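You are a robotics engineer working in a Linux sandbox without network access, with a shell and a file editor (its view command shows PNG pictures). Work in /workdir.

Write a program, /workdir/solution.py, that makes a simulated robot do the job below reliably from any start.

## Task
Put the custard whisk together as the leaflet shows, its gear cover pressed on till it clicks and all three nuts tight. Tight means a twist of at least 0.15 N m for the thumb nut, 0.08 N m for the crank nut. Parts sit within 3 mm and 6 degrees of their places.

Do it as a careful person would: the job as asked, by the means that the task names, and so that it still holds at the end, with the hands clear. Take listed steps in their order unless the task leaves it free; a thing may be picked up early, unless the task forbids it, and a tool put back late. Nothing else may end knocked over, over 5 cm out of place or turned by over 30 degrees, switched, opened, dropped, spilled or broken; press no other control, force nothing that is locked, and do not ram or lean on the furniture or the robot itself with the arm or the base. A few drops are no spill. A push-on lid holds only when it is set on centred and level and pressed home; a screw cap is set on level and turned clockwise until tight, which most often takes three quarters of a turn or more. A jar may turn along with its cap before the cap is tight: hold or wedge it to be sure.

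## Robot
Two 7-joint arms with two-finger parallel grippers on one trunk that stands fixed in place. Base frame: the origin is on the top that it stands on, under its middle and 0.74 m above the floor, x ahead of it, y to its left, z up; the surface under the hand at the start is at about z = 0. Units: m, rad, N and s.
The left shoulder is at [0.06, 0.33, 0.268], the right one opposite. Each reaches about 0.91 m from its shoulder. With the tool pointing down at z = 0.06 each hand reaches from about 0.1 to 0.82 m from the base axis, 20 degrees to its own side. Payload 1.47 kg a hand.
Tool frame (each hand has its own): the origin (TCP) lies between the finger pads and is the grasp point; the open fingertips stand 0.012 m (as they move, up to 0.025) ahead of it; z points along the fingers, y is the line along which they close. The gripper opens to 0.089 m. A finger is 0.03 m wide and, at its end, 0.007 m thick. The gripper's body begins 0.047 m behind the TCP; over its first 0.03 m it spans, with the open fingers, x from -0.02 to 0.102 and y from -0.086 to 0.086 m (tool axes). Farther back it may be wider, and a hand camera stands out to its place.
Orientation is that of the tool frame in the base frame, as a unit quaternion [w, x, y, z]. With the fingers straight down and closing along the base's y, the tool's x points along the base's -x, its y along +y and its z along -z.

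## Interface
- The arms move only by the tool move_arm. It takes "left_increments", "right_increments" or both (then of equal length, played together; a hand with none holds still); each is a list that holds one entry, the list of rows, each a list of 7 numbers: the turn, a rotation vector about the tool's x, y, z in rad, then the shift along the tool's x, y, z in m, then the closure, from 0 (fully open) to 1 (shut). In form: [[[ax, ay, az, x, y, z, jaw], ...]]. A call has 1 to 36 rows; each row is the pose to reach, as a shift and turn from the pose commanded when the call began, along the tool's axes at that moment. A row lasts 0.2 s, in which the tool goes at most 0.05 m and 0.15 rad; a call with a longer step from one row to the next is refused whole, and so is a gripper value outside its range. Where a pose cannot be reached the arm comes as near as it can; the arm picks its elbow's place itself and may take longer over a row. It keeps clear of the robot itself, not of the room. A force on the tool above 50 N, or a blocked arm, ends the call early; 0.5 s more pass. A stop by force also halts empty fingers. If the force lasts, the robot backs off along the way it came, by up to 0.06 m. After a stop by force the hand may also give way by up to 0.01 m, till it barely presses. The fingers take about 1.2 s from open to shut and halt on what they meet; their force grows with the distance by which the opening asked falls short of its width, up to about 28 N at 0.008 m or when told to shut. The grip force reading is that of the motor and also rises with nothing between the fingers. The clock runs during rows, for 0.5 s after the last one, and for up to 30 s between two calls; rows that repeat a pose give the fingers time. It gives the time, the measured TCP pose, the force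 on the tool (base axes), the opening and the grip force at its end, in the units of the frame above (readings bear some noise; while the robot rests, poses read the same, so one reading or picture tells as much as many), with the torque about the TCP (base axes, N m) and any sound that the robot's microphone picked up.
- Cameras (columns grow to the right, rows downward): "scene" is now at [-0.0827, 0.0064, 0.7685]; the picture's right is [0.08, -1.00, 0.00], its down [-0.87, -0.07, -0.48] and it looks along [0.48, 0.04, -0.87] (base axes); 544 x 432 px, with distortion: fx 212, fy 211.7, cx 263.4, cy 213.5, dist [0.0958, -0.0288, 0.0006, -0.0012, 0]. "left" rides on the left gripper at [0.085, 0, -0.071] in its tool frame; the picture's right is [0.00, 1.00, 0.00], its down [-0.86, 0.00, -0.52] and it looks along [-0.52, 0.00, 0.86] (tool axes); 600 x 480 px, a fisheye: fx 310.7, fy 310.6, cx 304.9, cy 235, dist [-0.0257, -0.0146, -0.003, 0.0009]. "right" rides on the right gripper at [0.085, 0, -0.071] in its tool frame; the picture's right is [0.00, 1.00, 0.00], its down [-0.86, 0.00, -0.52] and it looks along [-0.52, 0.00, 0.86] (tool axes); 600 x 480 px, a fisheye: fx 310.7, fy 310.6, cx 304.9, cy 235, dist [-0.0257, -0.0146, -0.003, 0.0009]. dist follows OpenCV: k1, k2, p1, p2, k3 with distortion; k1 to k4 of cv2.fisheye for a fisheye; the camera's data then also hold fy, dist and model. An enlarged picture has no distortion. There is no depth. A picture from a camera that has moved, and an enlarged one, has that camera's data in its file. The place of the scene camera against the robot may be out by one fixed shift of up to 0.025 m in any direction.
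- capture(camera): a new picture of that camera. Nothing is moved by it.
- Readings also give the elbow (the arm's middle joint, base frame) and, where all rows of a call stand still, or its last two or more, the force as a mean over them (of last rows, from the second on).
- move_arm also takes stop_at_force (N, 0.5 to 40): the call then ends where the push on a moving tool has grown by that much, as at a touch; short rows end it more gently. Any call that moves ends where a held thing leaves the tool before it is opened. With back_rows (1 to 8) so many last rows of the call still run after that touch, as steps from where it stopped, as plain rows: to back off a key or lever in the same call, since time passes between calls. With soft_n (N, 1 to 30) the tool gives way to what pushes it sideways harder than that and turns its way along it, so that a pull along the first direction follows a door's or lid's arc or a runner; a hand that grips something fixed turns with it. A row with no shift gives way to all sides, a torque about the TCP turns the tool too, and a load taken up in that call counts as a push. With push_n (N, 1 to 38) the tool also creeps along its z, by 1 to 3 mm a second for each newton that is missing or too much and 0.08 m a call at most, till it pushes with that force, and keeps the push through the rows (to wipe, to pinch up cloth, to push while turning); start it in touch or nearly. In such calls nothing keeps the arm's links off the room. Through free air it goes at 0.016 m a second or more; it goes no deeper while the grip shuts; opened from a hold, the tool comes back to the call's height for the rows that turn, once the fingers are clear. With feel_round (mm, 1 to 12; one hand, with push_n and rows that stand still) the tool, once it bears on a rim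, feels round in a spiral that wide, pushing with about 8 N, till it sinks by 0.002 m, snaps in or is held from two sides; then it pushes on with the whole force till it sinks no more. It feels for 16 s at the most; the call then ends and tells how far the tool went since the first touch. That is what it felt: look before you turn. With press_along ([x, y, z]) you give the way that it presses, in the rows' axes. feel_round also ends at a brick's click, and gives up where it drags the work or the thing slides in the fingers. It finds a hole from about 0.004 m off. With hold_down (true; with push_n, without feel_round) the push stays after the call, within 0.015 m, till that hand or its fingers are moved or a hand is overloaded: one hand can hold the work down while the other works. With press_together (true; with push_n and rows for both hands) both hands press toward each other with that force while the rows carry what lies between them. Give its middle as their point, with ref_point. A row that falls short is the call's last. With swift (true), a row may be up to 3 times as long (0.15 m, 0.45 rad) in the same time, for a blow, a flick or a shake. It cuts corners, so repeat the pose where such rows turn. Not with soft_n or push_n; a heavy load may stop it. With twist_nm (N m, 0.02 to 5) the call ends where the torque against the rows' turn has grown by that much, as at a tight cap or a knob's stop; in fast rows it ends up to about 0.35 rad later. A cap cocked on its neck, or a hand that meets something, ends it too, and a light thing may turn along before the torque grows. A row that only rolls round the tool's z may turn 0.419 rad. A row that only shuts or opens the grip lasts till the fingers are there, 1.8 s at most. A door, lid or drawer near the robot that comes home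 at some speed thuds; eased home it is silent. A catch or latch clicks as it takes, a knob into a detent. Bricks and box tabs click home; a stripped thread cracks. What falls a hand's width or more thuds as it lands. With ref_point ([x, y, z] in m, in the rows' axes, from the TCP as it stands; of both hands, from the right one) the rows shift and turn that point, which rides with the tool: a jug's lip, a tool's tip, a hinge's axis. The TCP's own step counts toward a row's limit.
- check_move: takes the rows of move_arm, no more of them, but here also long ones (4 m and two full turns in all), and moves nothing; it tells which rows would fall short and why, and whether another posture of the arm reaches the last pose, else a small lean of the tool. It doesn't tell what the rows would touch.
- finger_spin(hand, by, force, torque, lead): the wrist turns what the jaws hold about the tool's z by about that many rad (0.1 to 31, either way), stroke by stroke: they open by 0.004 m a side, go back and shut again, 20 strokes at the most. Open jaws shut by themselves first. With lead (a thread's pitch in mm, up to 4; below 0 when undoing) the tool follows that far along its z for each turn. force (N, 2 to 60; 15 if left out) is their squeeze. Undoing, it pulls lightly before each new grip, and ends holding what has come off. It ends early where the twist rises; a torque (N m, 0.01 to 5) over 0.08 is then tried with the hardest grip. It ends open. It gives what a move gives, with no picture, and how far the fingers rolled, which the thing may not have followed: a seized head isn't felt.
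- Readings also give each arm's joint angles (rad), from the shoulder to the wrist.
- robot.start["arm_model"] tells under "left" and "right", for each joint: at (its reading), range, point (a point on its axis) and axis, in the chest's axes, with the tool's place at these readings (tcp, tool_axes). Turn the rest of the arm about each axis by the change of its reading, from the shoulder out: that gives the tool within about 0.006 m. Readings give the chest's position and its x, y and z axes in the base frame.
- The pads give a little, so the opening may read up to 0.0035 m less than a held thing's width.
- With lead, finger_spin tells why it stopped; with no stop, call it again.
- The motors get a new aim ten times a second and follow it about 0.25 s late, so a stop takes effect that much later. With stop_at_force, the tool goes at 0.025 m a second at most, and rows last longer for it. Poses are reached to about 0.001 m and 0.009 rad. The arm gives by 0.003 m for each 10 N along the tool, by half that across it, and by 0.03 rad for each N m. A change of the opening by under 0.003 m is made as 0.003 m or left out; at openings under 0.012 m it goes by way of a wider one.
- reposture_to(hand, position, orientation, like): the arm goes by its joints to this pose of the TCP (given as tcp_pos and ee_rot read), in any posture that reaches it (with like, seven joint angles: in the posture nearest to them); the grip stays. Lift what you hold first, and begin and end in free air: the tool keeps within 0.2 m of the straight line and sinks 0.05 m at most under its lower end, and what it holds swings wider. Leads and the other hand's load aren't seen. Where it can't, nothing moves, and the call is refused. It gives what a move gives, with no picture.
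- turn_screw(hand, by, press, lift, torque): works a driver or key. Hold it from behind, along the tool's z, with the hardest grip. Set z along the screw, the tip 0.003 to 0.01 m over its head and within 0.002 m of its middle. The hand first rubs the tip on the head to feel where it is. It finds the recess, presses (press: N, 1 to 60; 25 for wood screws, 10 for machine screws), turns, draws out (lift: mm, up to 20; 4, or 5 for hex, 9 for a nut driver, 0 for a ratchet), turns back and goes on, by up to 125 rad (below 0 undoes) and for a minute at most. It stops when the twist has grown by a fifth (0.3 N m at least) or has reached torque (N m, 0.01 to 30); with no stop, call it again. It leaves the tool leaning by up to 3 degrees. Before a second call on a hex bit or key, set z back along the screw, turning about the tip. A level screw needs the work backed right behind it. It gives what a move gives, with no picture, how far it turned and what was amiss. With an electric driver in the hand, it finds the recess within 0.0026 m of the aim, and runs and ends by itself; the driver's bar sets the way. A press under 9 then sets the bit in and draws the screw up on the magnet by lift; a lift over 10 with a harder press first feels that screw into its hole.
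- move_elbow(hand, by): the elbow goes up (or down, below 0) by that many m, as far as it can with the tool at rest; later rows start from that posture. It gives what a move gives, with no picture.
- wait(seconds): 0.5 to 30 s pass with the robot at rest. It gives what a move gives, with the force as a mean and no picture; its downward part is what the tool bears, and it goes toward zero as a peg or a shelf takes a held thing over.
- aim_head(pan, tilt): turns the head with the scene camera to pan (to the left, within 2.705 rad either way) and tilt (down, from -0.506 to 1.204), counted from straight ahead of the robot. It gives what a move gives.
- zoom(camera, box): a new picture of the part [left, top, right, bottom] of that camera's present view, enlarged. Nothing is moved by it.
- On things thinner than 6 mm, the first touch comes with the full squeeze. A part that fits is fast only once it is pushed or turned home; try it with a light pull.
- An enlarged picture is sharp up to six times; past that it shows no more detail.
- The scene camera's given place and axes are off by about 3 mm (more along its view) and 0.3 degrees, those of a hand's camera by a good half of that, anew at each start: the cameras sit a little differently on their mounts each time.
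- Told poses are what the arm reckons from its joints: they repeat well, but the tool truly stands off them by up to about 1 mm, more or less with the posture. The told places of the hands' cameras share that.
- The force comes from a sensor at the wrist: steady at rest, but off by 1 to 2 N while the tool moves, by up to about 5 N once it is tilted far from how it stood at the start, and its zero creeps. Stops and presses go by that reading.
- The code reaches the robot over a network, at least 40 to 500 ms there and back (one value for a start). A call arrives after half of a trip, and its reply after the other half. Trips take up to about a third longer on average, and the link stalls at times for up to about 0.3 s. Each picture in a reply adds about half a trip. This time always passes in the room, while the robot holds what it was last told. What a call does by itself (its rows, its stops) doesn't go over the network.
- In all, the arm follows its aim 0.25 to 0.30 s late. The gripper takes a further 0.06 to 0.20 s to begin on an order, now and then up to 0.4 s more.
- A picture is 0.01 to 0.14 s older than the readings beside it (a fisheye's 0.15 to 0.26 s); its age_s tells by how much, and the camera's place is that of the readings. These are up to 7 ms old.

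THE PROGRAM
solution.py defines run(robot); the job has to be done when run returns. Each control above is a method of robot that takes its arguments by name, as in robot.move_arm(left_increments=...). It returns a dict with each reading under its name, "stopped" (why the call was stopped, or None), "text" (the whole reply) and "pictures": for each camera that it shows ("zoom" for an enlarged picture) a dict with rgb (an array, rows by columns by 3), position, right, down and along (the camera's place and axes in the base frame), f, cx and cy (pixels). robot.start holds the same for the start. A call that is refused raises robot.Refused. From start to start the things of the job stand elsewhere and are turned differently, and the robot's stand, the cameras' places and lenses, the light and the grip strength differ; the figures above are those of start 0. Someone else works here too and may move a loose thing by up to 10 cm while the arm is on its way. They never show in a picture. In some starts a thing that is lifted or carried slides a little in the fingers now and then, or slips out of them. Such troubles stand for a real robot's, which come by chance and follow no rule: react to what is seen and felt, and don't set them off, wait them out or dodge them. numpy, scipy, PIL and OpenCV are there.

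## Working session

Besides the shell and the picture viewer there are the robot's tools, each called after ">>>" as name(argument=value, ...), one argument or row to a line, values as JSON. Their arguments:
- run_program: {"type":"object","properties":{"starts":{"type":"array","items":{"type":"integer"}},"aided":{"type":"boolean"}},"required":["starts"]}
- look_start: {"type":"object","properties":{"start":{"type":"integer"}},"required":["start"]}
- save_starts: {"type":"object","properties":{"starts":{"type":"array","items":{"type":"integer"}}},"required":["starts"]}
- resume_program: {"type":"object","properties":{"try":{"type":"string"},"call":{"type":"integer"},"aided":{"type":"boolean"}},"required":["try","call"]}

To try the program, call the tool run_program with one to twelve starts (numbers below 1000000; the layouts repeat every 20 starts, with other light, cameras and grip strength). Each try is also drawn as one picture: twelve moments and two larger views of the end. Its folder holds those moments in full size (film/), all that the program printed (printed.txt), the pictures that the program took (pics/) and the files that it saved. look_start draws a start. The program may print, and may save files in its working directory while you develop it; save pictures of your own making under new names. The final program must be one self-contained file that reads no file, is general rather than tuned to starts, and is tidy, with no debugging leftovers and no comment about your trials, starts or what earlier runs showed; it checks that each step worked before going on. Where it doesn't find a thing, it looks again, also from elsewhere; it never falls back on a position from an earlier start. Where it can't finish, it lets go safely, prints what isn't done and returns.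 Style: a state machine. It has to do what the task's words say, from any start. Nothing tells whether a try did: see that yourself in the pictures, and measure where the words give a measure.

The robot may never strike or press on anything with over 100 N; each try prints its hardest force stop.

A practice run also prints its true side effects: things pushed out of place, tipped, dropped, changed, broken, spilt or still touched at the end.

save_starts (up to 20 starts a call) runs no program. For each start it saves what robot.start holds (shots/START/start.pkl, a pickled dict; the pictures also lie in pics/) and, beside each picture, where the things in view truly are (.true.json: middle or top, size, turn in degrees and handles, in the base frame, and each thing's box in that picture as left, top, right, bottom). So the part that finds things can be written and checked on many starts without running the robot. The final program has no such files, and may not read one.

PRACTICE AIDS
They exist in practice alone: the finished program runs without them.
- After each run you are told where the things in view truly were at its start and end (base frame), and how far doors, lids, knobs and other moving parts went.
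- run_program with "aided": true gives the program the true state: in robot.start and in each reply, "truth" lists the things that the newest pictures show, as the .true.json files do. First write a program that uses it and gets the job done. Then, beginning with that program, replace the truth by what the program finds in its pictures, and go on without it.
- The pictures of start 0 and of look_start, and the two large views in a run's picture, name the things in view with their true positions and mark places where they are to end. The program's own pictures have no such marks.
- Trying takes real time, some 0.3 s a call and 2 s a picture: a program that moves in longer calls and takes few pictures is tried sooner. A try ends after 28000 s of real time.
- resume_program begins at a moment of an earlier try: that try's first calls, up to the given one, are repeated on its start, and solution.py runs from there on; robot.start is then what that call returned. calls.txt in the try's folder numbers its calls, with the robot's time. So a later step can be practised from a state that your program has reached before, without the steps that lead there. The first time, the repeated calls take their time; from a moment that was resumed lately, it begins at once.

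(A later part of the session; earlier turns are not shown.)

```bash
cd /workdir && tools/dev.sh $'SPIN=31\nSTOP=lambda job,state: False' && cat dev/p0_head.py dev/p1_shape.py dev/p1b_parts.py
```

```text
2398 solution.py
"""Assembles the custard whisk with two arms.

Each part is found by its colour, measured by fitting its edges in the hand cameras' pictures, stood
upright if need be, measured again in the fingers and set in its place by sight and touch.
"""
import itertools
from contextlib import suppress
from dataclasses import dataclass, field
from functools import lru_cache

import cv2
import numpy as np
from scipy.spatial import ConvexHull, cKDTree
from scipy.spatial.transform import Rotation

MM = 1e-3
DEG = np.pi / 180
EX, EY, EZ = np.eye(3)


class Trouble(Exception):
    """A step did not work; the state machine decides what to do about it."""


class OutOfReach(Trouble):
    """An arm has no way to a pose; it is still in free air."""


# ---------------------------------------------------------------------------------------------
# Rigid motions (4 x 4 matrices)
# ---------------------------------------------------------------------------------------------

def unit(v):
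    return v / (np.linalg.norm(v, axis=-1, keepdims=True) + 1e-12)


def norm(v):
    return float(np.linalg.norm(v))


def wrap(angle, period=2 * np.pi):
    return (angle + period / 2) % period - period / 2


def turn(rotvec):
    pose = np.eye(4)
    pose[:3, :3] = cv2.Rodrigues(np.array(rotvec, float))[0]
    return pose


def shift(vector):
    pose = np.eye(4)
    pose[:3, 3] = vector
    return pose


def spin(angle):
    return turn(EZ * angle)


def frame(x, y, z, position):
    return shift(position) @ turn(Rotation.from_matrix(np.c_[x, y, z]).as_rotvec())


def placed(pose, position):
    pose = pose.copy()
    pose[:3, 3] = position
    return pose


def inverse(pose):
    result = np.eye(4)
    result[:3, :3] = pose[:3, :3].T
    result[:3, 3] = -pose[:3, :3].T @ pose[:3, 3]
    return result


def apply(pose, points):
    return np.asarray(points) @ pose[:3, :3].T + pose[:3, 3]


def rotvec_of(pose):
    sine = np.array([pose[2, 1] - pose[1, 2], pose[0, 2] - pose[2, 0], pose[1, 0] - pose[0, 1]]) / 2
    cosine = (pose[0, 0] + pose[1, 1] + pose[2, 2] - 1) / 2
    if cosine < -0.99:
        return Rotation.from_matrix(pose[:3, :3]).as_rotvec()
    return sine / (norm(sine) + 1e-15) * np.arctan2(norm(sine), cosine)


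def angle_between(a, b):
    return float(np.arctan2(norm(np.cross(a, b)), np.dot(a, b)))


def swing(a, b):
    """The rotation vector of the least turn that takes direction a to direction b."""
    axis = np.cross(a, b)
    if norm(axis) < 1e-9:
        axis = np.cross(a, EX if abs(a[0]) < 0.9 else EY)
    return unit(axis) * angle_between(a, b)


def tilt_of(pose):
    return angle_between(pose[:3, 2], EZ)


def yaw_of(pose):
    level = turn(swing(pose[:3, 2], EZ)) @ pose
    return float(np.arctan2(level[1, 0], level[0, 0]))


def heading(angle):
    return np.array([np.cos(angle), np.sin(angle), 0.0])


def gap_between(a, b):
    """Distance and angle between two poses."""
    return norm(a[:3, 3] - b[:3, 3]), norm(rotvec_of(inverse(a) @ b))


FINGERS_DOWN = np.diag([-1.0, 1.0, -1.0, 1.0])


def tool_pose(position, yaw=0.0, pitch=0.0):
    """The tool pointing down; with pitch, its fingers lean away from the camera's side."""
    return shift(position) @ spin(yaw) @ FINGERS_DOWN @ turn(-EY * pitch)


# ---------------------------------------------------------------------------------------------
# Shapes: the edges that a camera sees of a part, and the convex lumps that hide them
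# ---------------------------------------------------------------------------------------------

def circle(radius, z, count=32, phase=0.0, at=(0.0, 0.0)):
    angles = phase + np.arange(count) * 2 * np.pi / count
    return np.c_[at[0] + radius * np.cos(angles), at[1] + radius * np.sin(angles), np.full(count, z)]


def hexagon(across_flats, z, phase=0.0):
    return circle(across_flats / np.sqrt(3), z, 6, phase)


def rectangle(x0, x1, y0, y1, z):
    return np.array([[x0, y0, z], [x1, y0, z], [x1, y1, z], [x0, y1, z]], float)


def lathe(profile, count=32, at=(0.0, 0.0)):
    return [circle(radius, z, count, at=at) for radius, z in profile]


def block(x0, x1, y0, y1, z0, z1):
    return [rectangle(x0, x1, y0, y1, z0), rectangle(x0, x1, y0, y1, z1)]


def wire(a, b, radius):
    along = shift(a) @ turn(swing(EZ, np.subtract(b, a)))
    return [apply(along, circle(radius, z, 14)) for z in (0, norm(np.subtract(b, a)))]


class Shape:
    """Made of lofts (stacks of convex loops) and rims (lines on a face), given in mm."""

    def __init__(self, lofts, rims=(), hidden=(), spacing=0.8, walls=()):
        self.recipe = lofts, rims, hidden
        rows = [row for loops in lofts for row in self.loft_edges(loops)]
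        for loop, normal in rims:
            rows.append((loop, np.roll(loop, -1, 0), *[np.tile(normal, (len(loop), 1))] * 2))
        a, b, self.face_a, self.face_b = (np.concatenate(column) for column in zip(*rows))
        self.ends = np.stack([a, b], 1) * MM
        cosine = (self.face_a * self.face_b).sum(1)
        self.sharp = (cosine < np.cos(28 * DEG)) | (np.arange(len(a)) >= len(a) - sum(len(r[0]) for r in rims))
        length = np.linalg.norm(b - a, axis=1)
        count = np.ceil(length / spacing).astype(int)
        self.edge = np.repeat(np.arange(len(a)), count)
        self.share = np.concatenate([(np.arange(n) + 0.5) / n for n in count])[:, None]
        self.points = (a[self.edge] * (1 - self.share) + b[self.edge] * self.share) * MM
        self.tangents = unit(b - a)[self.edge]
        self.lengths = (length / np.maximum(count, 1))[self.edge]
        self.lumps = [np.vstack(loops[i:i + 2]) * MM
                      for loops in (*lofts, *hidden) for i in range(len(loops) - 1)]
        planes = [np.unique(ConvexHull(lump).equations.round(6), axis=0) for lump in self.lumps]
        self.planes = np.vstack(planes).astype(np.float32)
        self.first_plane = np.cumsum([0] + [len(p) for p in planes[:-1]])
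        corners = np.vstack(self.lumps)
        self.corners = corners[ConvexHull(corners).vertices]
        self.middle = (corners.min(0) + corners.max(0)) / 2
        self.radius = float(np.linalg.norm(self.corners - self.middle, axis=1).max())
        bulkiest = max(self.lumps, key=lambda lump: ConvexHull(lump).volume)
        self.core = bulkiest.mean(0) + (bulkiest - bulkiest.mean(0)) * np.resize([0.5, 0.8, 0.7], len(bulkiest))[:, None]
        outline = np.vstack([self.points, corners, np.reshape(walls, (-1, 3)) * MM])
        self.skin = outline[np.unique(np.rint(outline / (3 * MM)), axis=0, return_index=True)[1]]
        self.templates = {}

    @staticmethod
    def loft_edges(loops):
        up = unit(loops[-1].mean(0) - loops[0].mean(0))
        faces = [np.tile(-up, (len(loops[0]), 1))]
        for low, high in zip(loops, loops[1:]):
            faces.append(unit(np.cross(np.roll(low, -1, 0) - low, high - low)))
            yield low, high, np.roll(faces[-1], 1, 0), faces[-1]
        faces.append(-faces[0])
        for loop, below, above in zip(loops, faces, faces[1:]):
            yield loop, np.roll(loop, -1, 0), below, above

    def distance(self, points):
        """About how near the nearest of the points comes to the shape; below zero, it is inside."""
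        height = np.asarray(points, np.float32) @ self.planes[:, :3].T + self.planes[:, 3]
        return float(np.maximum.reduceat(height, self.first_plane, 1).min())

    def hides(self, points, eye):
        """Which of the points this shape hides from the eye (all in the shape's frame)."""
        points = np.asarray(points, np.float32).reshape(-1, 3)
        height = points @ self.planes[:, :3].T + self.planes[:, 3]
        rate = (self.planes[:, :3] @ eye + self.planes[:, 3]).astype(np.float32) - height
        crossing = -height / np.where(np.abs(rate) < 1e-9, 1e-9, rate)
        enter = np.maximum.reduceat(np.where(rate < 0, crossing, 0), self.first_plane, 1)
        leave = np.minimum.reduceat(np.where(rate >= 0, crossing, 1), self.first_plane, 1)
        return (np.maximum(enter, 0) < np.minimum(leave, 1)).any(1)

    def seen_from(self, eye, most=700):
        """Indices of the edge points that the eye sees, and the length of edge (mm) that each stands for."""
        sight = eye - self.ends.mean(1)
        front_a, front_b = (self.face_a * sight).sum(1) > 0, (self.face_b * sight).sum(1) > 0
        weight = np.where(front_a != front_b, 1.0, 0.6 * (self.sharp & front_a))[self.edge]
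        weight *= self.lengths * np.linalg.norm(np.cross(self.tangents, unit(eye - self.points)), axis=1)
        total = np.cumsum(weight)
        index, count = np.unique(np.searchsorted(total, (np.arange(most) + 0.5) / most * total[-1]),
                                 return_counts=True)
        outward = unit(self.face_a + self.face_b)[self.edge[index]]
        free = ~self.hides(self.points[index] + 0.12 * MM * outward, eye)
        return index[free], count[free] * total[-1] / most

    def template(self, direction):
        """A few edge points as seen from afar in about this direction."""
        key = tuple(np.round(direction * 5).astype(int))
        if key not in self.templates:
            index, weight = self.seen_from(self.middle + 0.25 * unit(np.array(key, float)), 220)
            self.templates[key] = self.points[index] - self.middle, self.tangents[index], weight / weight.sum()
        return self.templates[key]


def joined(parts):
    """One shape of several, each at its pose."""
    lofts, rims, hidden = [], [], []
    for shape, pose in parts:
        pose = placed(pose, pose[:3, 3] / MM)
        lofts += [[apply(pose, loop) for loop in loops] for loops in shape.recipe[0]]
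        rims += [(apply(pose, loop), pose[:3, :3] @ normal) for loop, normal in shape.recipe[1]]
        hidden += [[apply(pose, loop) for loop in loops] for loops in shape.recipe[2]]
    return Shape(lofts, rims, hidden)


# ---------------------------------------------------------------------------------------------
# The gripper
# ---------------------------------------------------------------------------------------------

WIDEST = 88.8 * MM


def tip_reach(opening):
    """How far the fingertips stand ahead of the TCP; they swing forward on their links as they shut."""
    return np.sqrt((55 * MM) ** 2 - (opening / 2 - 9 * MM) ** 2) - 30.7 * MM


@lru_cache(None)
def hand_boxes(opening):
    """The hand at an opening (mm) as boxes in the tool's frame: x0, x1, y0, y1, z0, z1 in mm."""
    y, z = opening / 2, tip_reach(opening * MM) / MM
    finger = [(-15, 15, y, y + 8.5, z - 14, z), (-15, 15, y, y + 13, z - 38, z - 14),
              (-17, 17, y + 2, y + 24, z - 51, z - 38), (-20, 20, y + 4, y + 36, z - 75, z - 51)]
    other = [(x0, x1, -y1, -y0, z0, z1) for x0, x1, y0, y1, z0, z1 in finger]
    body = [(-21, 21, -62, 62, -77, -47), (-40, 40, -66, 66, -150, -77), (40, 104, -46, 46, -150, -52),
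            (-46, 46, -46, 46, -260, -150)]
    return np.array(finger + other + body, float)


@lru_cache(None)
def hand_points(opening):
    low, high = hand_boxes(opening)[:, None, ::2], hand_boxes(opening)[:, None, 1::2]
    return (low + (high - low) * np.array(list(itertools.product((0, 0.5, 1), repeat=3)))).reshape(-1, 3) * MM


@lru_cache(None)
def hand_shape(opening):
    return Shape([block(*(box + [-1, 1, -1, 1, -1, 1])) for box in hand_boxes(opening)[:10]], spacing=100)


def finger_outline():
    """The open fingers' outline as the hand's camera sees it."""
    lines = [((-13.56, 44.4, -22), (-13.56, 44.49, 9)), ((-12, 44.4, 9.57), (12, 44.4, 9.71)),
             ((15, 52.47, -3), (15, 52.43, 9)), ((15, 47.5, 10.37), (15, 50.5, 10.37)),
             ((15, 53.42, -23), (15, 53.37, -8))]
    rims = [(np.array(line) * [1, side, 1], unit(EX - EZ)) for line in lines for side in (1, -1)]
    return Shape([], rims, [block(-1, 1, -1, 1, 20, 22)], spacing=0.3)


# ---------------------------------------------------------------------------------------------
# The whisk's parts and what else stands on the table (mm; z up from each thing's underside)
# ---------------------------------------------------------------------------------------------

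def teeth(root, count, phase):
    def section(z, share, tip):
        side = np.array([[root - 1, 1.63 * share, z], [root + 2.6, 1.63 * share, z], [tip, 0.63 * share, z]])
        return np.vstack([side * [1, -1, 1], side[::-1]])

    tooth = [section(0, 0.37, root + 4.55), section(2, 1, root + 5.05),
             section(10, 1, root + 5.05), section(12, 0.37, root + 4.55)]
    return [[apply(spin(phase + k * 2 * np.pi / count), loop) for loop in tooth] for k in range(count)]


def nut_shape(radius, boss, height):
    profile = [(boss, 0), (boss, 5.2), (radius, 5.9), (radius, height - 0.7), (radius - 0.8, height)]
    return Shape([lathe(profile)], [(circle(3.3, height), EZ), (circle(3.3, 0), -EZ)])


def beater_shape():
    loop = [(3, 24), (13, 25.3), (19.5, 32.3), (19.5, 50), (13, 60), (3, 64)]
    wires = [wire(*[heading(angle) * radius + EZ * z for radius, z in ends], 1.25)
             for angle in np.radians([45, 135, 225, 315]) for ends in zip(loop, loop[1:])]
    return Shape([lathe([(3, 0), (3.95, 1.2), (3.95, 85.5)], 24), SQUARE_TIP, *wires])


def bridge_shape():
    holes = [(circle(radius, z, at=(side * x, 0)), EZ)
             for radius, x, z in ((3.2, STUD_X, 10), (4.17, SOCKET_X, 14)) for side in (1, -1)]
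    return Shape([block(-105, 105, -29, 29, 0, 10), block(-55.3, 55.3, -26, 26, 10, 14),
                  lathe([(4, 14), (4, 48.3)], 24), lathe([(3, 48.3), (3, 60.8), (2, 62.3)], 24)], holes)


def jar_shape():
    lofts, rims = [], [(circle(68.7, LUG_TOP, 72), EZ)]
    for side in (1, -1):
        lofts += [block(*sorted((side * 68, side * 101.8)), -13.75, 13.75, 66.5, LUG_TOP),
                  lathe([(3, LUG_TOP), (3, 103.5), (2, 105)], 24, (side * STUD_X, 0)),
                  lathe([(9.9, SOCKET_FLOOR), (9.9, SOCKET_TOP)], at=(side * SOCKET_X, 0))]
        rims.append((circle(7.4, SOCKET_TOP, at=(side * SOCKET_X, 0)), EZ))
    ring = [[apply(spin(k * np.pi / 10), loop) for loop in block(65, 68.4, -10.8, 10.8, 65, LUG_TOP - 0.5)]
            for k in range(20)]
    return Shape(lofts, rims, ring, walls=[circle(68.5, z, 72) for z in (2, 18, 34, 50)])


def leaflet_shape():
    """A sheet that leans back on a prop; its origin is the middle of its lower edge."""
    def on_sheet(*points):
        return np.array([[up * np.cos(62 * DEG), across, up * np.sin(62 * DEG)] for across, up in points])

    lines = [on_sheet((-202, up), (202, up)) for up in (8, 98, 188)]
    lines += [on_sheet((across, low), (across, high)) for across, low, high in
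              ((-202, 8, 278), (-101, 98, 278), (-50.5, 8, 98), (0, 98, 278), (101, 8, 278), (202, 8, 278))]
    body = [rectangle(1, 193, -210, 210, 0), rectangle(142, 146, -210, 210, 265)]
    return Shape([body], [(line, np.array([-0.883, 0, 0.469])) for line in lines], spacing=3)


STUD_X, SOCKET_X, LUG_TOP, SOCKET_TOP, SOCKET_FLOOR = 88, 37.5, 81.5, 28.5, 10.5
SQUARE_TIP = [circle(3.93, 85.5, 4), circle(3.93, 98, 4), circle(1.63, 102, 4)]
HEX_HEAD = [hexagon(14, 23), hexagon(14, 33.5), hexagon(11.8, 35)]
SHELF = block(-300, 0, -900, 900, 615, 900)
SHAPES = {
    "jar": jar_shape(),
    "beater": beater_shape(),
    "bridge": bridge_shape(),
    "thumb nut": nut_shape(12.3, 7.75, 18),
    "crank nut": nut_shape(11.3, 7.95, 16),
    "small gear": Shape([lathe([(12, 0), (12, 12)]), *teeth(12, 12, 15 * DEG)], [(circle(4.3, 12, 4), EZ)]),
    "large gear": Shape([lathe([(19.5, 0), (19.5, 12)]), lathe([(10, 12), (10, 23)]), HEX_HEAD, *teeth(19.5, 18, 0)]),
    "cover": Shape([block(-59.1, 59.1, -29, 29, 0, 25)], [(circle(10.55, 25), EZ)]),
    "crank": Shape([[hexagon(24.2, 0), hexagon(24.2, 12)], block(10, 62, -6.3, 6.3, 0, 8),
                    lathe([(5.8, 8), (10.4, 16), (10.4, 36), (7, 40)], at=(54, 0))],
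                   [(hexagon(14.6, 12), EZ), (hexagon(14.6, 0), -EZ)]),
    "board": Shape([block(-120, 120, -135, 135, 0, 10)], spacing=3),
    "leaflet": leaflet_shape(),
    "wall": Shape([block(0, 50, -900, 900, 0, 615), SHELF], spacing=1000),
    "arm base": Shape([lathe([(65, 0), (65, 12)], 16), lathe([(52, 12), (52, 200)], 16),
                       lathe([(62, 200), (62, 300)], 16)], spacing=8),
    "mast": Shape([lathe([(50, 0), (50, 70)], 16), block(-110, 55, -45, 55, 70, 150),
                   lathe([(30, 150), (30, 300)], 12, (-50, 0))], spacing=8),
    "block": Shape([block(-20, 20, -65, 65, 0, 18)], [(circle(4.3, 18, at=(0, y)), EZ) for y in (45, -45)]),
}


def rests(azimuths, *bases, period=360):
    """Orientations: each base one, turned round the vertical in so many steps."""
    return [spin(k * period * DEG / azimuths) @ base for base in bases for k in range(azimuths)]


def leaning(tilts, rolls=(0,), step=20):
    """Orientations of a round part whose axis leans by these angles, to any side."""
    return [pose for tilt in tilts for pose in rests(max(1, round(360 * np.sin(tilt * DEG) / step)),
                                                     *[turn(EY * tilt * DEG) @ spin(roll * DEG) for roll in rolls])]


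@dataclass
class Kind:
    """What there is to know of a loose part to find it.

    spread: the size of its patch of colour. slack: how far its middle may be from that patch's.
    rests: the ways in which it may lie. sure: the least score of a true fit, seen from close by."""
    count: int
    tint: str
    spread: float
    slack: float
    rests: list
    sure: float = 0.33


NUT_RESTS = leaning((0, 20, 40, 62, 90, 115, 140, 160, 180))
ON_EDGE = turn(EX * np.pi / 2)
KINDS = {
    "bridge": Kind(1, "red", 40 * MM, 60 * MM, rests(72, np.eye(4), period=180), 0.5),
    "large gear": Kind(1, "yellow", 12 * MM, 10 * MM, leaning((0, 14, 28, 45, 120), (0, 6.7, 13.3), 16)),
    "cover": Kind(1, "blue", 22 * MM, 30 * MM, rests(45, np.eye(4), period=180), 0.4),
    "crank": Kind(1, "dark", 7 * MM, 40 * MM, rests(45, np.eye(4), ON_EDGE, ON_EDGE.T, turn(EY * 153 * DEG))),
    "crank nut": Kind(1, "yellow", 7 * MM, 9 * MM, NUT_RESTS),
    "thumb nut": Kind(2, "dark", 7 * MM, 9 * MM, NUT_RESTS),
    "beater": Kind(2, "busy", 12 * MM, 25 * MM, leaning((0,), (0, 22, 45, 67)) + leaning((12, 25, 45), (0,), 8)
                   + leaning((70, 92, 114), (0, 45), 6)),
    "small gear": Kind(2, "busy", 9 * MM, 12 * MM, leaning((0, 15, 30, 45, 90), (0, 7.5, 15, 22.5), 16)),
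}
KEYS = {
    "beater": Shape([SQUARE_TIP], spacing=0.2),
    "small gear": Shape([], [(circle(4.3, 12, 4), EZ)], [lathe([(12, 0), (12, 12)])], spacing=0.2),
    "large gear": Shape([HEX_HEAD], hidden=[lathe([(4, 35), (4, 44)])], spacing=0.3),
}
```

```bash
cd /workdir && cat dev/p2_vision.py dev/p3_arm.py
```

```text
# ---------------------------------------------------------------------------------------------
# Pictures, and fitting a shape's edges to them
# ---------------------------------------------------------------------------------------------

class View:
    """A picture without distortion and its camera's pose (x right, y down, z along the view)."""

    def __init__(self, rgb, camera, focal, centre, blockers=(), white=None):
        self.rgb, self.camera, self.focal, self.centre = rgb, camera, focal, np.array(centre, float)
        self.blockers, self.white = list(blockers), white
        self.maps = {}

    def behind(self, blockers):
        """The same picture, with more shapes that may stand in the way."""
        view = View(self.rgb, self.camera, self.focal, self.centre, self.blockers + blockers, self.white)
        view.maps = self.maps
        return view

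    @property
    def eye(self):
        return self.camera[:3, 3]

    def project(self, points):
        local = apply(inverse(self.camera), points)
        depth = np.maximum(local[..., 2:], 1e-3)
        return self.centre + self.focal * local[..., :2] / depth, depth[..., 0]

    def ray(self, pixels):
        flat = (np.asarray(pixels, float) - self.centre) / self.focal
        return unit(np.concatenate([flat, np.ones_like(flat[..., :1])], -1) @ self.camera[:3, :3].T)

    def on_plane(self, pixels, height):
        ray = self.ray(pixels)
        return self.eye + ray * (height - self.eye[2]) / np.minimum(ray[..., 2:], -1e-3)

    def inside(self, pixels, border=3):
        return ((pixels > border) & (pixels < np.array(self.rgb.shape[1::-1]) - 1 - border)).all(-1)

    def sees(self, points):
        free = self.inside(self.project(points)[0])
        for shape, pose in self.blockers:
            middle = apply(pose, shape.middle) - self.eye
            near = free & (np.linalg.norm(np.cross(unit(points - self.eye), middle), axis=1) < shape.radius)
            if near.any():
                local = inverse(pose)
                free[near] = ~shape.hides(apply(local, points[near]), apply(local, self.eye))
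        return free

    def tensor(self, blur):
        """The colour gradient's outer product at each pixel."""
        if blur not in self.maps:
            image = cv2.GaussianBlur(np.log(self.rgb.astype(np.float32) + 20), (0, 0), blur)
            gx, gy = (cv2.Sobel(image, cv2.CV_32F, *order, scale=blur / 8) for order in ((1, 0), (0, 1)))
            self.maps[blur] = np.dstack([(gx * gx).mean(2), (gx * gy).mean(2), (gy * gy).mean(2)])
        return self.maps[blur]

    def silhouette(self, shapes):
        mask = np.zeros(self.rgb.shape[:2], np.uint8)
        for shape, pose in shapes:
            for lump in shape.lumps if len(shape.lumps) < 11 else [shape.corners]:
                pixels = np.clip(self.project(apply(pose, lump))[0], -2e4, 2e4)
                cv2.fillConvexPoly(mask, cv2.convexHull(pixels.astype(np.int32)), 1)
        return mask

    def chroma(self):
        """Each pixel's red and blue against its green, and its green, as logarithms."""
        red, green, blue = cv2.split(np.log(cv2.GaussianBlur(self.rgb.astype(np.float32), (0, 0), 1.2) + 4))
        return red - green, blue - green, green

    def tint(self, name):
        """From 0 to 1, where the picture has this colour; busy is where edges run in all directions."""
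        if name not in self.maps:
            warm, cool, light = self.chroma()
            warm, cool = warm - self.white[0], cool - self.white[1]
            per_mm = MM * self.focal / self.eye[2]
            small = cv2.resize(light, None, fx=0.25 / per_mm, fy=0.25 / per_mm, interpolation=cv2.INTER_AREA)
            low, high = (cv2.resize(cv2.morphologyEx(small, way, np.ones((11, 11))), light.shape[::-1])
                         for way in (cv2.MORPH_OPEN, cv2.MORPH_CLOSE))
            glare = light > np.maximum(np.log(232), low + 0.12)
            light -= high
            red = warm > 0.7
            yellow = ~red & (cool < np.clip(-0.3 - 2 * warm, -0.9, -0.3)) | glare
            dark = (light < -0.7) & (cool > -0.2) & (warm < 0.2)
            tensor = self.tensor(1.1)
            tensor = tensor / (tensor[..., :1] + tensor[..., 2:] + 0.045 ** 2)
            xx, xy, yy = cv2.split(cv2.GaussianBlur(tensor, (0, 0), min(3 * per_mm, 8)))
            tints = {"red": red, "yellow": yellow, "dark": dark, "blue": ~dark & (cool - warm > 0.08),
                     "ivory": (light > -0.4) & (np.abs(warm) < 0.1) & (np.abs(cool) < 0.15),
                     "wood": ~red & ~yellow & (warm > 0.1) & (cool < -0.2),
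                     "busy": np.clip(5 * (xx + yy - np.hypot(xx - yy, 2 * xy)) - 0.15, 0, 1)}
            self.maps.update({key: tint.astype(np.float32) for key, tint in tints.items()})
        return self.maps[name]

    def aimed(self, point, reach, size):
        """The part of the picture round a point, as a camera aimed at that point would take it."""
        camera = placed(turn(swing(self.camera[:3, 2], point - self.eye)) @ self.camera, self.eye)
        view = View(None, camera, size / 2 * norm(point - self.eye) / reach, [size / 2] * 2, self.blockers, self.white)
        grid = np.dstack(np.meshgrid(np.arange(size), np.arange(size)))
        pixels = self.project(self.eye + view.ray(grid))[0].astype(np.float32)
        shrink = np.linalg.norm(pixels[size // 2, size // 2 + 1] - pixels[size // 2, size // 2])
        rgb = cv2.GaussianBlur(self.rgb, (0, 0), max(0.4 * shrink, 0.3))
        view.rgb = cv2.remap(rgb, pixels, None, cv2.INTER_LINEAR, borderMode=cv2.BORDER_REPLICATE)
        return view


def edge_strength(tensor, nx, ny):
    """The gradient across an edge with this normal, less that along it."""
    xx, xy, yy = tensor[..., 0], tensor[..., 1], tensor[..., 2]
    across = np.maximum(xx * nx * nx + 2 * xy * nx * ny + yy * ny * ny, 0)
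    return np.sqrt(across) - 1.3 * np.sqrt(np.maximum(xx + yy - across, 0))


def match_edges(view, pixels, normals, reach):
    """For each pixel, the offset along its normal to the likeliest edge, and how clear that edge is."""
    blur = 1.1 if reach < 5 else 1.8 if reach < 12 else 3.0
    step = 0.6 * blur
    offsets = np.arange(-int(reach / step) - 1, int(reach / step) + 2) * step
    line = (pixels[:, None] + offsets[None, :, None] * normals[:, None]).astype(np.float32)
    tangent = (normals[:, None, ::-1] * [1, -1] * 1.5 * blur).astype(np.float32)
    tensor = sum(cv2.remap(view.tensor(blur), line + k * tangent, None, cv2.INTER_LINEAR) for k in (-1, 0, 1)) / 3
    strength = edge_strength(tensor, normals[:, :1], normals[:, 1:])
    left, middle, right = strength[:, :-2], strength[:, 1:-1], strength[:, 2:]
    clear = np.where((middle >= left) & (middle > right) & (middle > 0.004), middle / (np.abs(middle) + 0.02), 0)
    best = (clear * np.exp(-1.2 * (offsets[1:-1] / reach) ** 2)).argmax(1)
    rows = np.arange(len(best))
    left, middle, right = left[rows, best], middle[rows, best], right[rows, best]
    finer = 0.5 * (left - right) / np.minimum(left + right - 2 * middle, -1e-9)
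    return offsets[best + 1] + np.clip(finer, -0.5, 0.5) * step, clear[rows, best]


@dataclass
class Fit:
    pose: np.ndarray
    scores: np.ndarray
    lengths: np.ndarray
    slips: np.ndarray

    @property
    def score(self):
        """The share of the edges in sight that were found."""
        return float(np.average(self.scores, weights=self.lengths + 1e-6))

    @property
    def support(self):
        """The length of edge found, less a toll on that looked for; this ranks poses of one part."""
        return float(np.mean(self.lengths * (self.scores - 0.25)))


def visible_edges(shape, pose, view, most, least=0.3):
    index, weight = shape.seen_from(apply(inverse(pose), view.eye), most)
    free = view.sees(apply(pose, shape.points[index]))
    length = max(weight[free].sum(), least * weight.sum(), 1e-9)
    return index[free], weight[free] / length, length


def edge_normals(view, points, tangents):
    pixels, depth = view.project(points)
    along = unit(view.project(points + 0.1 * MM * tangents)[0] - pixels)
    return pixels, along[:, ::-1] * [1, -1], depth


def fit_edges(shape, pose, views, reach, loose, axes=np.eye(3), play=0.01 * MM, most=600, least=0.3):
    """Moves the shape until its edges lie on those in the views.

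    reach: how far off the first pose may be. loose: the spread allowed round it, as shift and turn (one value
    or three, along the given axes). play: how far each view's camera may stand off its told place.
    most: the number of edge points to try. least: the share of the edges that must be in sight for a full score.
    """
    first, count = pose, 6 + 2 * len(views)
    spread = np.r_[np.ones(3) * loose[0], np.ones(3) * loose[1]]
    prior = np.zeros((count, count))
    prior[:6, :6] = np.kron(np.eye(2), axes) @ np.diag(spread ** -2) @ np.kron(np.eye(2), axes).T
    prior[6:, 6:] = np.eye(count - 6) * play ** -2
    slips, scores = np.zeros((len(views), 2)), np.zeros(len(views))
    for stage, share in enumerate((1, 1, 0.7, 0.5, 0.35, 0.25, 0.15, 0.1, 0, 0)):
        if stage % 3 == 0:
            seen = [visible_edges(shape, pose, view, most, least) for view in views]
        pivot = apply(pose, shape.middle)
        terms = []
        for k, (view, (index, weight, _)) in enumerate(zip(views, seen)):
            if len(index) < 5:
                scores[k] = 0.0
                continue
            points = apply(pose, shape.points[index])
            pixels, normals, depth = edge_normals(view, points, shape.tangents[index] @ pose[:3, :3].T)
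            scale = view.focal / depth
            window = max(share * reach * scale.mean(), 2.2, 0.25 * MM * scale.mean())
            offset, clear = match_edges(view, pixels + slips[k] * scale.mean(), normals, window)
            scores[k] = float(weight @ (clear * np.exp(-(offset / window / 0.55) ** 2)))
            slope = (pixels - view.centre) / view.focal
            push = np.c_[normals, -(normals * slope).sum(1)] @ view.camera[:3, :3].T
            jacobian = np.zeros((len(index), count))
            jacobian[:, :6] = np.c_[push, np.cross(points - pivot, push)]
            jacobian[:, 6 + 2 * k:8 + 2 * k] = normals
            terms.append((jacobian, offset / scale, weight * clear, 0.35 * window / scale.mean()))
        state = np.r_[pivot - apply(first, shape.middle), rotvec_of(pose @ first.T), slips.ravel()]
        step = np.zeros(count)
        for _ in range(4):
            hessian, gradient = prior.copy(), -prior @ state
            for jacobian, offset, weight, noise in terms:
                weight = 60 * weight / (noise ** 2 + (offset - jacobian @ step) ** 2)
                hessian += jacobian.T @ (jacobian * weight[:, None])
                gradient += jacobian.T @ (offset * weight)
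            step = np.linalg.solve(hessian, gradient)
        pose = shift(pivot + step[:3]) @ turn(step[3:6]) @ shift(-pivot) @ pose
        slips += step[6:].reshape(-1, 2)
    return Fit(pose, scores, np.array([length for _, _, length in seen]), slips)


def stitched(left, right):
    """One wide picture from two enlarged ones that were taken from the same place."""
    spans = [(np.array([[0, 0], view.rgb.shape[1::-1]]) - view.centre) * left.focal / view.focal for view in (left, right)]
    low = np.array([spans[0][0, 0], max(span[0, 1] for span in spans)])
    size = (np.array([spans[1][1, 0], min(span[1, 1] for span in spans)]) - low - 1).astype(int)
    halves = []
    for view in (left, right):
        scale = left.focal / view.focal
        halves.append(cv2.warpAffine(view.rgb, np.c_[np.eye(2) * scale, -low - view.centre * scale], tuple(size)))
    first, last = int(spans[1][0, 0] - low[0]) + 3, int(spans[0][1, 0] - low[0]) - 3
    gain = np.sqrt(halves[1][:, first:last].mean((0, 1)) / halves[0][:, first:last].mean((0, 1)))
    share = np.clip((np.arange(size[0]) - first) / (last - first), 0, 1)[None, :, None]
    rgb = np.clip(halves[0] * gain * (1 - share) + halves[1] / gain * share, 0, 255).astype(np.uint8)
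    return View(rgb, left.camera, left.focal, -low, left.blockers, left.white)


def table_colour(views):
    """The bare table's chroma: that of the bluer half of what the views show of the work area."""
    samples = []
    for view in views:
        pixels = view.project(GRID[::3, ::3].reshape(-1, 3))[0]
        columns, rows = pixels[view.inside(pixels)].astype(int).T
        samples.append(np.c_[tuple(plane[rows, columns] for plane in view.chroma()[:2])])
    samples = np.vstack(samples)
    return np.median(samples[samples[:, 1] > np.percentile(samples[:, 1], 45)], axis=0)


# ---------------------------------------------------------------------------------------------
# Arms
# ---------------------------------------------------------------------------------------------

class Kinematics:
    """The arm's joints, to foresee which poses it reaches and which way its wrist has to turn."""

    def __init__(self, start, side):
        model = start["arm_model"][side]
        chest = shift(start["chest position"])
        self.at = np.array(model["at"])
        self.limits = np.array(model["range"])
        self.points = apply(chest, model["point"])
        self.axes = unit(np.array(model["axis"]))
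        self.tool = chest @ frame(*model["tool_axes"], model["tcp"])
        self.shoulder = self.points[1]

    def chain(self, joints):
        """The tool's pose, and each joint's point and axis."""
        rot, offset = np.eye(3), np.zeros(3)
        points, axes = np.empty((7, 3)), np.empty((7, 3))
        for i in range(7):
            points[i], axes[i] = rot @ self.points[i] + offset, rot @ self.axes[i]
            rot = rot @ cv2.Rodrigues(self.axes[i] * (joints[i] - self.at[i]))[0]
            offset = points[i] - rot @ self.points[i]
        pose = np.eye(4)
        pose[:3, :3] = rot
        return placed(pose, offset) @ self.tool, points, axes

    def follow(self, pose, joints, rounds=8):
        """Joints for a pose near the given joints' own, with the elbow drawn upright; None if there are none."""
        joints = np.array(joints, float)
        for _ in range(rounds):
            tool, points, axes = self.chain(joints)
            error = np.r_[pose[:3, 3] - tool[:3, 3], 0.3 * rotvec_of(pose @ tool.T)]
            jacobian = np.vstack([np.cross(axes, tool[:3, 3] - points).T, 0.3 * axes.T])
            solve = jacobian.T @ np.linalg.inv(jacobian @ jacobian.T + 1e-4 * np.eye(6))
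            wish = np.zeros(7)
            wish[2] = -0.5 * joints[2]
            step = solve @ error + wish - solve @ (jacobian @ wish)
            joints += step * min(1.0, 0.6 / (np.abs(step).max() + 1e-9))
            if norm(error) < 2e-3 and np.abs(step).max() < 0.03:
                break
        return joints if norm(error) < 5e-3 else None

    def posture(self, pose):
        """The arm's natural joints for a pose, or None."""
        wrist = pose[:3, 3] - 0.25 * pose[:3, 2] - self.shoulder
        joints = np.array([self.axes[0][2] * np.arctan2(wrist[1], wrist[0]), -0.3, 0, 2.4, 0, 1.0, 0])
        tool, _, axes = self.chain(joints)
        aligned = turn(swing(tool[:3, 2], pose[:3, 2])) @ tool
        joints[6] = rotvec_of(pose @ aligned.T) @ pose[:3, 2] * np.sign(axes[6] @ tool[:3, 2])
        joints = self.follow(pose, joints, 25)
        return None if joints is None else np.r_[joints[:6], wrap(joints[6])]

    def margin(self, joints):
        """How far the nearest joint is from its limit."""
        if joints is None:
            return -1.0
        return float(np.minimum(joints - self.limits[:, 0], self.limits[:, 1] - joints).min())


def glide(start, goal, step=0.04, roll=0.0, round_about=None):
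    """Poses from start to goal, straight or round a vertical axis; lean and roll change evenly."""
    leans = [swing(-EZ, pose[:3, 2]) for pose in (start, goal)]
    yaws = [yaw_of(turn(-lean) @ pose @ FINGERS_DOWN) for lean, pose in zip(leans, (start, goal))]
    rolled = roll + wrap(yaws[1] - yaws[0] - roll)
    swept = np.hypot(rolled, norm(leans[1] - leans[0]))
    shares = np.linspace(0, 1, 30)[:, None]
    track = start[:3, 3] + (goal[:3, 3] - start[:3, 3]) * shares
    if round_about is not None:
        ends = np.log([complex(*(pose[:2, 3] - round_about[:2])) for pose in (start, goal)])
        arc = np.exp(ends[0] + (ends[1] - ends[0]) * shares[:, 0])
        track[:, :2] = round_about[:2] + np.c_[arc.real, arc.imag]
    length = 29 * np.linalg.norm(np.diff(track, axis=0), axis=1).max()
    count = int(np.ceil(max(length / step, swept / min(0.13, step * 6), 1)))
    return [shift([np.interp(s, shares[:, 0], column) for column in track.T])
            @ turn(leans[0] + (leans[1] - leans[0]) * s) @ spin(yaws[0] + rolled * s) @ FINGERS_DOWN
            for s in np.arange(1, count + 1) / count]


def camera_pose(picture):
    return frame(picture["right"], picture["down"], picture["along"], picture["position"])


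GIVE = 0.4 * MM  # how far the arm yields to each newton


class Arm:
    """One arm with its gripper and camera.

    aim: its commanded pose, as nearly as that can be told. load, grip: the part that it holds, and the pose of
    that in the tool's frame. sounds: what was heard as it moved. refused: poses that it failed to get to.
    hopeless: no other posture would have helped with the last of those."""

    def __init__(self, robot, side):
        self.robot, self.side = robot, side
        self.kinematics = Kinematics(robot.start, side)
        self.lens = robot.start["pictures"][side]
        self.sounds, self.refused, self.hopeless = "", [], False
        self.read(robot.start)
        self.mount = self.told_mount = inverse(self.pose) @ camera_pose(self.lens)
        self.asked = min(self.opening, WIDEST)
        self.white = self.load = self.grip = None

    def read(self, reply):
        w, x, y, z = reply[self.side + "_ee_rot"]
        self.pose = shift(reply[self.side + "_tcp_pos"]) @ turn(Rotation.from_quat([x, y, z, w]).as_rotvec())
        self.joints = np.array(reply[self.side + "_joint angles"])
        self.opening = reply[self.side + "_opening"]
        self.sounds += str(reply.get("heard") or "")
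        self.aim = self.pose
        return reply

    @property
    def place(self):
        return self.pose[:3, 3].copy()

    @property
    def burden(self):
        """Points of the held part in the tool's frame."""
        return apply(self.grip, self.load.shape.skin[::3]) if self.load else np.zeros((0, 3))

    def rows(self, poses):
        closure = float(np.clip(1 - self.asked / WIDEST, 0, 1))
        rows, rotvec = [], np.zeros(3)
        for pose in poses:
            step = inverse(self.aim) @ pose
            short = rotvec_of(step)
            rotvec = min(short, short - 2 * np.pi * unit(short), key=lambda option: norm(option - rotvec))
            rows.append([*map(float, rotvec), *map(float, step[:3, 3]), closure])
        return {self.side + "_increments": [rows]}

    def reaches(self, path, then=()):
        """Asks whether the arm can go along a path, and on through some more poses."""
        rows = path[::-(len(path) // 30 + 1)][::-1] + list(then)
        verdict = self.robot.check_move(**self.rows(rows))["text"]
        self.hopeless = "no clear posture" in verdict
        return "fall short" not in verdict

    def play(self, poses, **options):
        """One call, whatever comes of it."""
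        if max(np.divide(gap_between(self.aim, poses[0]), (0.049, 0.148))) > 1:
            poses = glide(self.aim, poses[0])[:-1] + poses
        reply = self.read(self.robot.move_arm(**self.rows(poses[:36]), **options))
        if reply["stopped"]:
            return reply
        if "push_n" in options:
            self.aim = shift(-GIVE * np.array(reply[self.side + "_ft_force"])) @ self.pose
        elif gap_between(self.pose, poses[-1])[0] < 2.5 * MM:
            self.aim = placed(self.pose, 0.7 * poses[-1][:3, 3] + 0.3 * self.place)
        return reply

    def follow(self, poses, **options):
        """Goes through poses in free air."""
        for first in range(0, len(poses), 20):
            part = poses[first:first + 20]
            stopped = self.play(part, **options)["stopped"]
            distance, angle = gap_between(self.pose, part[-1])
            if stopped or distance > 12 * MM or angle > 4 * DEG:
                if self.load is None:
                    self.refused.append(poses[-1])
                raise Trouble(f"the {self.side} arm did not get where it was sent ({stopped})")

    def settle(self, pose, within=0.8 * MM):
        """Goes to a pose close by, and once more if the joints' play has left it too far off."""
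        self.follow(glide(self.aim, pose, 5 * MM) + [pose], stop_at_force=8)
        if gap_between(self.pose, pose)[0] > within:
            self.follow([pose, pose])

    def feel(self, pose, force, step=2 * MM):
        """Goes slowly to a pose close by, or till it touches."""
        step = max(step, gap_between(self.aim, pose)[0] / 32)
        return self.play(glide(self.aim, pose, step) + [pose], stop_at_force=force)

    def take_posture(self, joints):
        pose = self.kinematics.chain(joints)[0]
        x, y, z, w = Rotation.from_matrix(pose[:3, :3]).as_quat().tolist()
        if self.read(self.robot.reposture_to(hand=self.side, position=pose[:3, 3].tolist(), orientation=[w, x, y, z],
                                             like=joints.tolist()))["stopped"]:
            raise Trouble(f"the {self.side} arm was stopped")

    def spin(self, angle, **options):
        """Turns a nut stroke by stroke; tells why that stopped early, if it did."""
        options = {name: float(value) for name, value in options.items()}
        return self.read(self.robot.finger_spin(hand=self.side, by=float(angle), **options))["stopped"] or ""

    def set_opening(self, width):
        self.asked = width
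        self.play([self.aim])

    def pixel_of(self, points):
        """Where points show in the hand camera's whole picture."""
        local = apply(inverse(self.pose @ self.mount), points)
        angle = np.arctan2(np.linalg.norm(local[..., :2], axis=-1), local[..., 2])[..., None]
        bent = angle * (1 + self.lens["dist"][0] * angle ** 2 + self.lens["dist"][1] * angle ** 4)
        return np.array([self.lens["cx"], self.lens["cy"]]) + self.lens["f"] * bent * unit(local[..., :2])

    def picture(self, box):
        shot = self.robot.zoom(camera=self.side, box=[int(side) for side in box])["pictures"]["zoom"]
        self.pose = placed(camera_pose(shot) @ inverse(self.told_mount), self.place)
        return View(shot["rgb"], self.pose @ self.mount, shot["f"], (shot["cx"], shot["cy"]),
                    [(hand_shape(round(self.opening / MM)), self.pose)], self.white)

    def picture_of(self, points, border=8 * MM):
        """An enlarged picture that takes in these points."""
        pixels = self.pixel_of(np.vstack([np.reshape(points, (-1, 3)) + border * way for way in (*np.eye(3), *-np.eye(3))]))
        size = np.array(self.lens["rgb"].shape[1::-1])
        pixels = np.clip(pixels, 0, size)
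        half = np.minimum(max(np.ptp(pixels, axis=0).max(), 100), size) / 2
        middle = np.clip((pixels.min(0) + pixels.max(0)) / 2, half, size - half)
        return self.picture([*(middle - half), *(middle + half)])

    def calibrate(self):
        """Finds how the camera really sits on the hand, by the outline of the open fingers."""
        views = []
        for box in ([110, 270, 230, 410], [385, 270, 505, 410]):
            view = self.picture(box)
            grey = cv2.GaussianBlur(view.rgb, (0, 0), 1).max(2)
            dark, light = np.percentile(grey, (20, 70))
            outline = np.interp(grey, (0.65 * dark + 0.35 * light, 0.35 * dark + 0.65 * light + 1), (0, 200))
            views.append(View(np.dstack([outline] * 3), view.camera, view.focal, view.centre))
        pose = self.pose
        for reach in (6 * MM, 1.5 * MM):
            fit = fit_edges(finger_outline(), pose, views, reach, (4 * MM, 0.15 * DEG))
            pose = fit.pose
        note("fingers", Fit(inverse(self.pose) @ pose, fit.scores, fit.lengths, fit.slips))  # DEV
        if fit.scores.min() < 0.35:
            return False
        self.mount = inverse(pose) @ self.pose @ self.mount
        return True
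```

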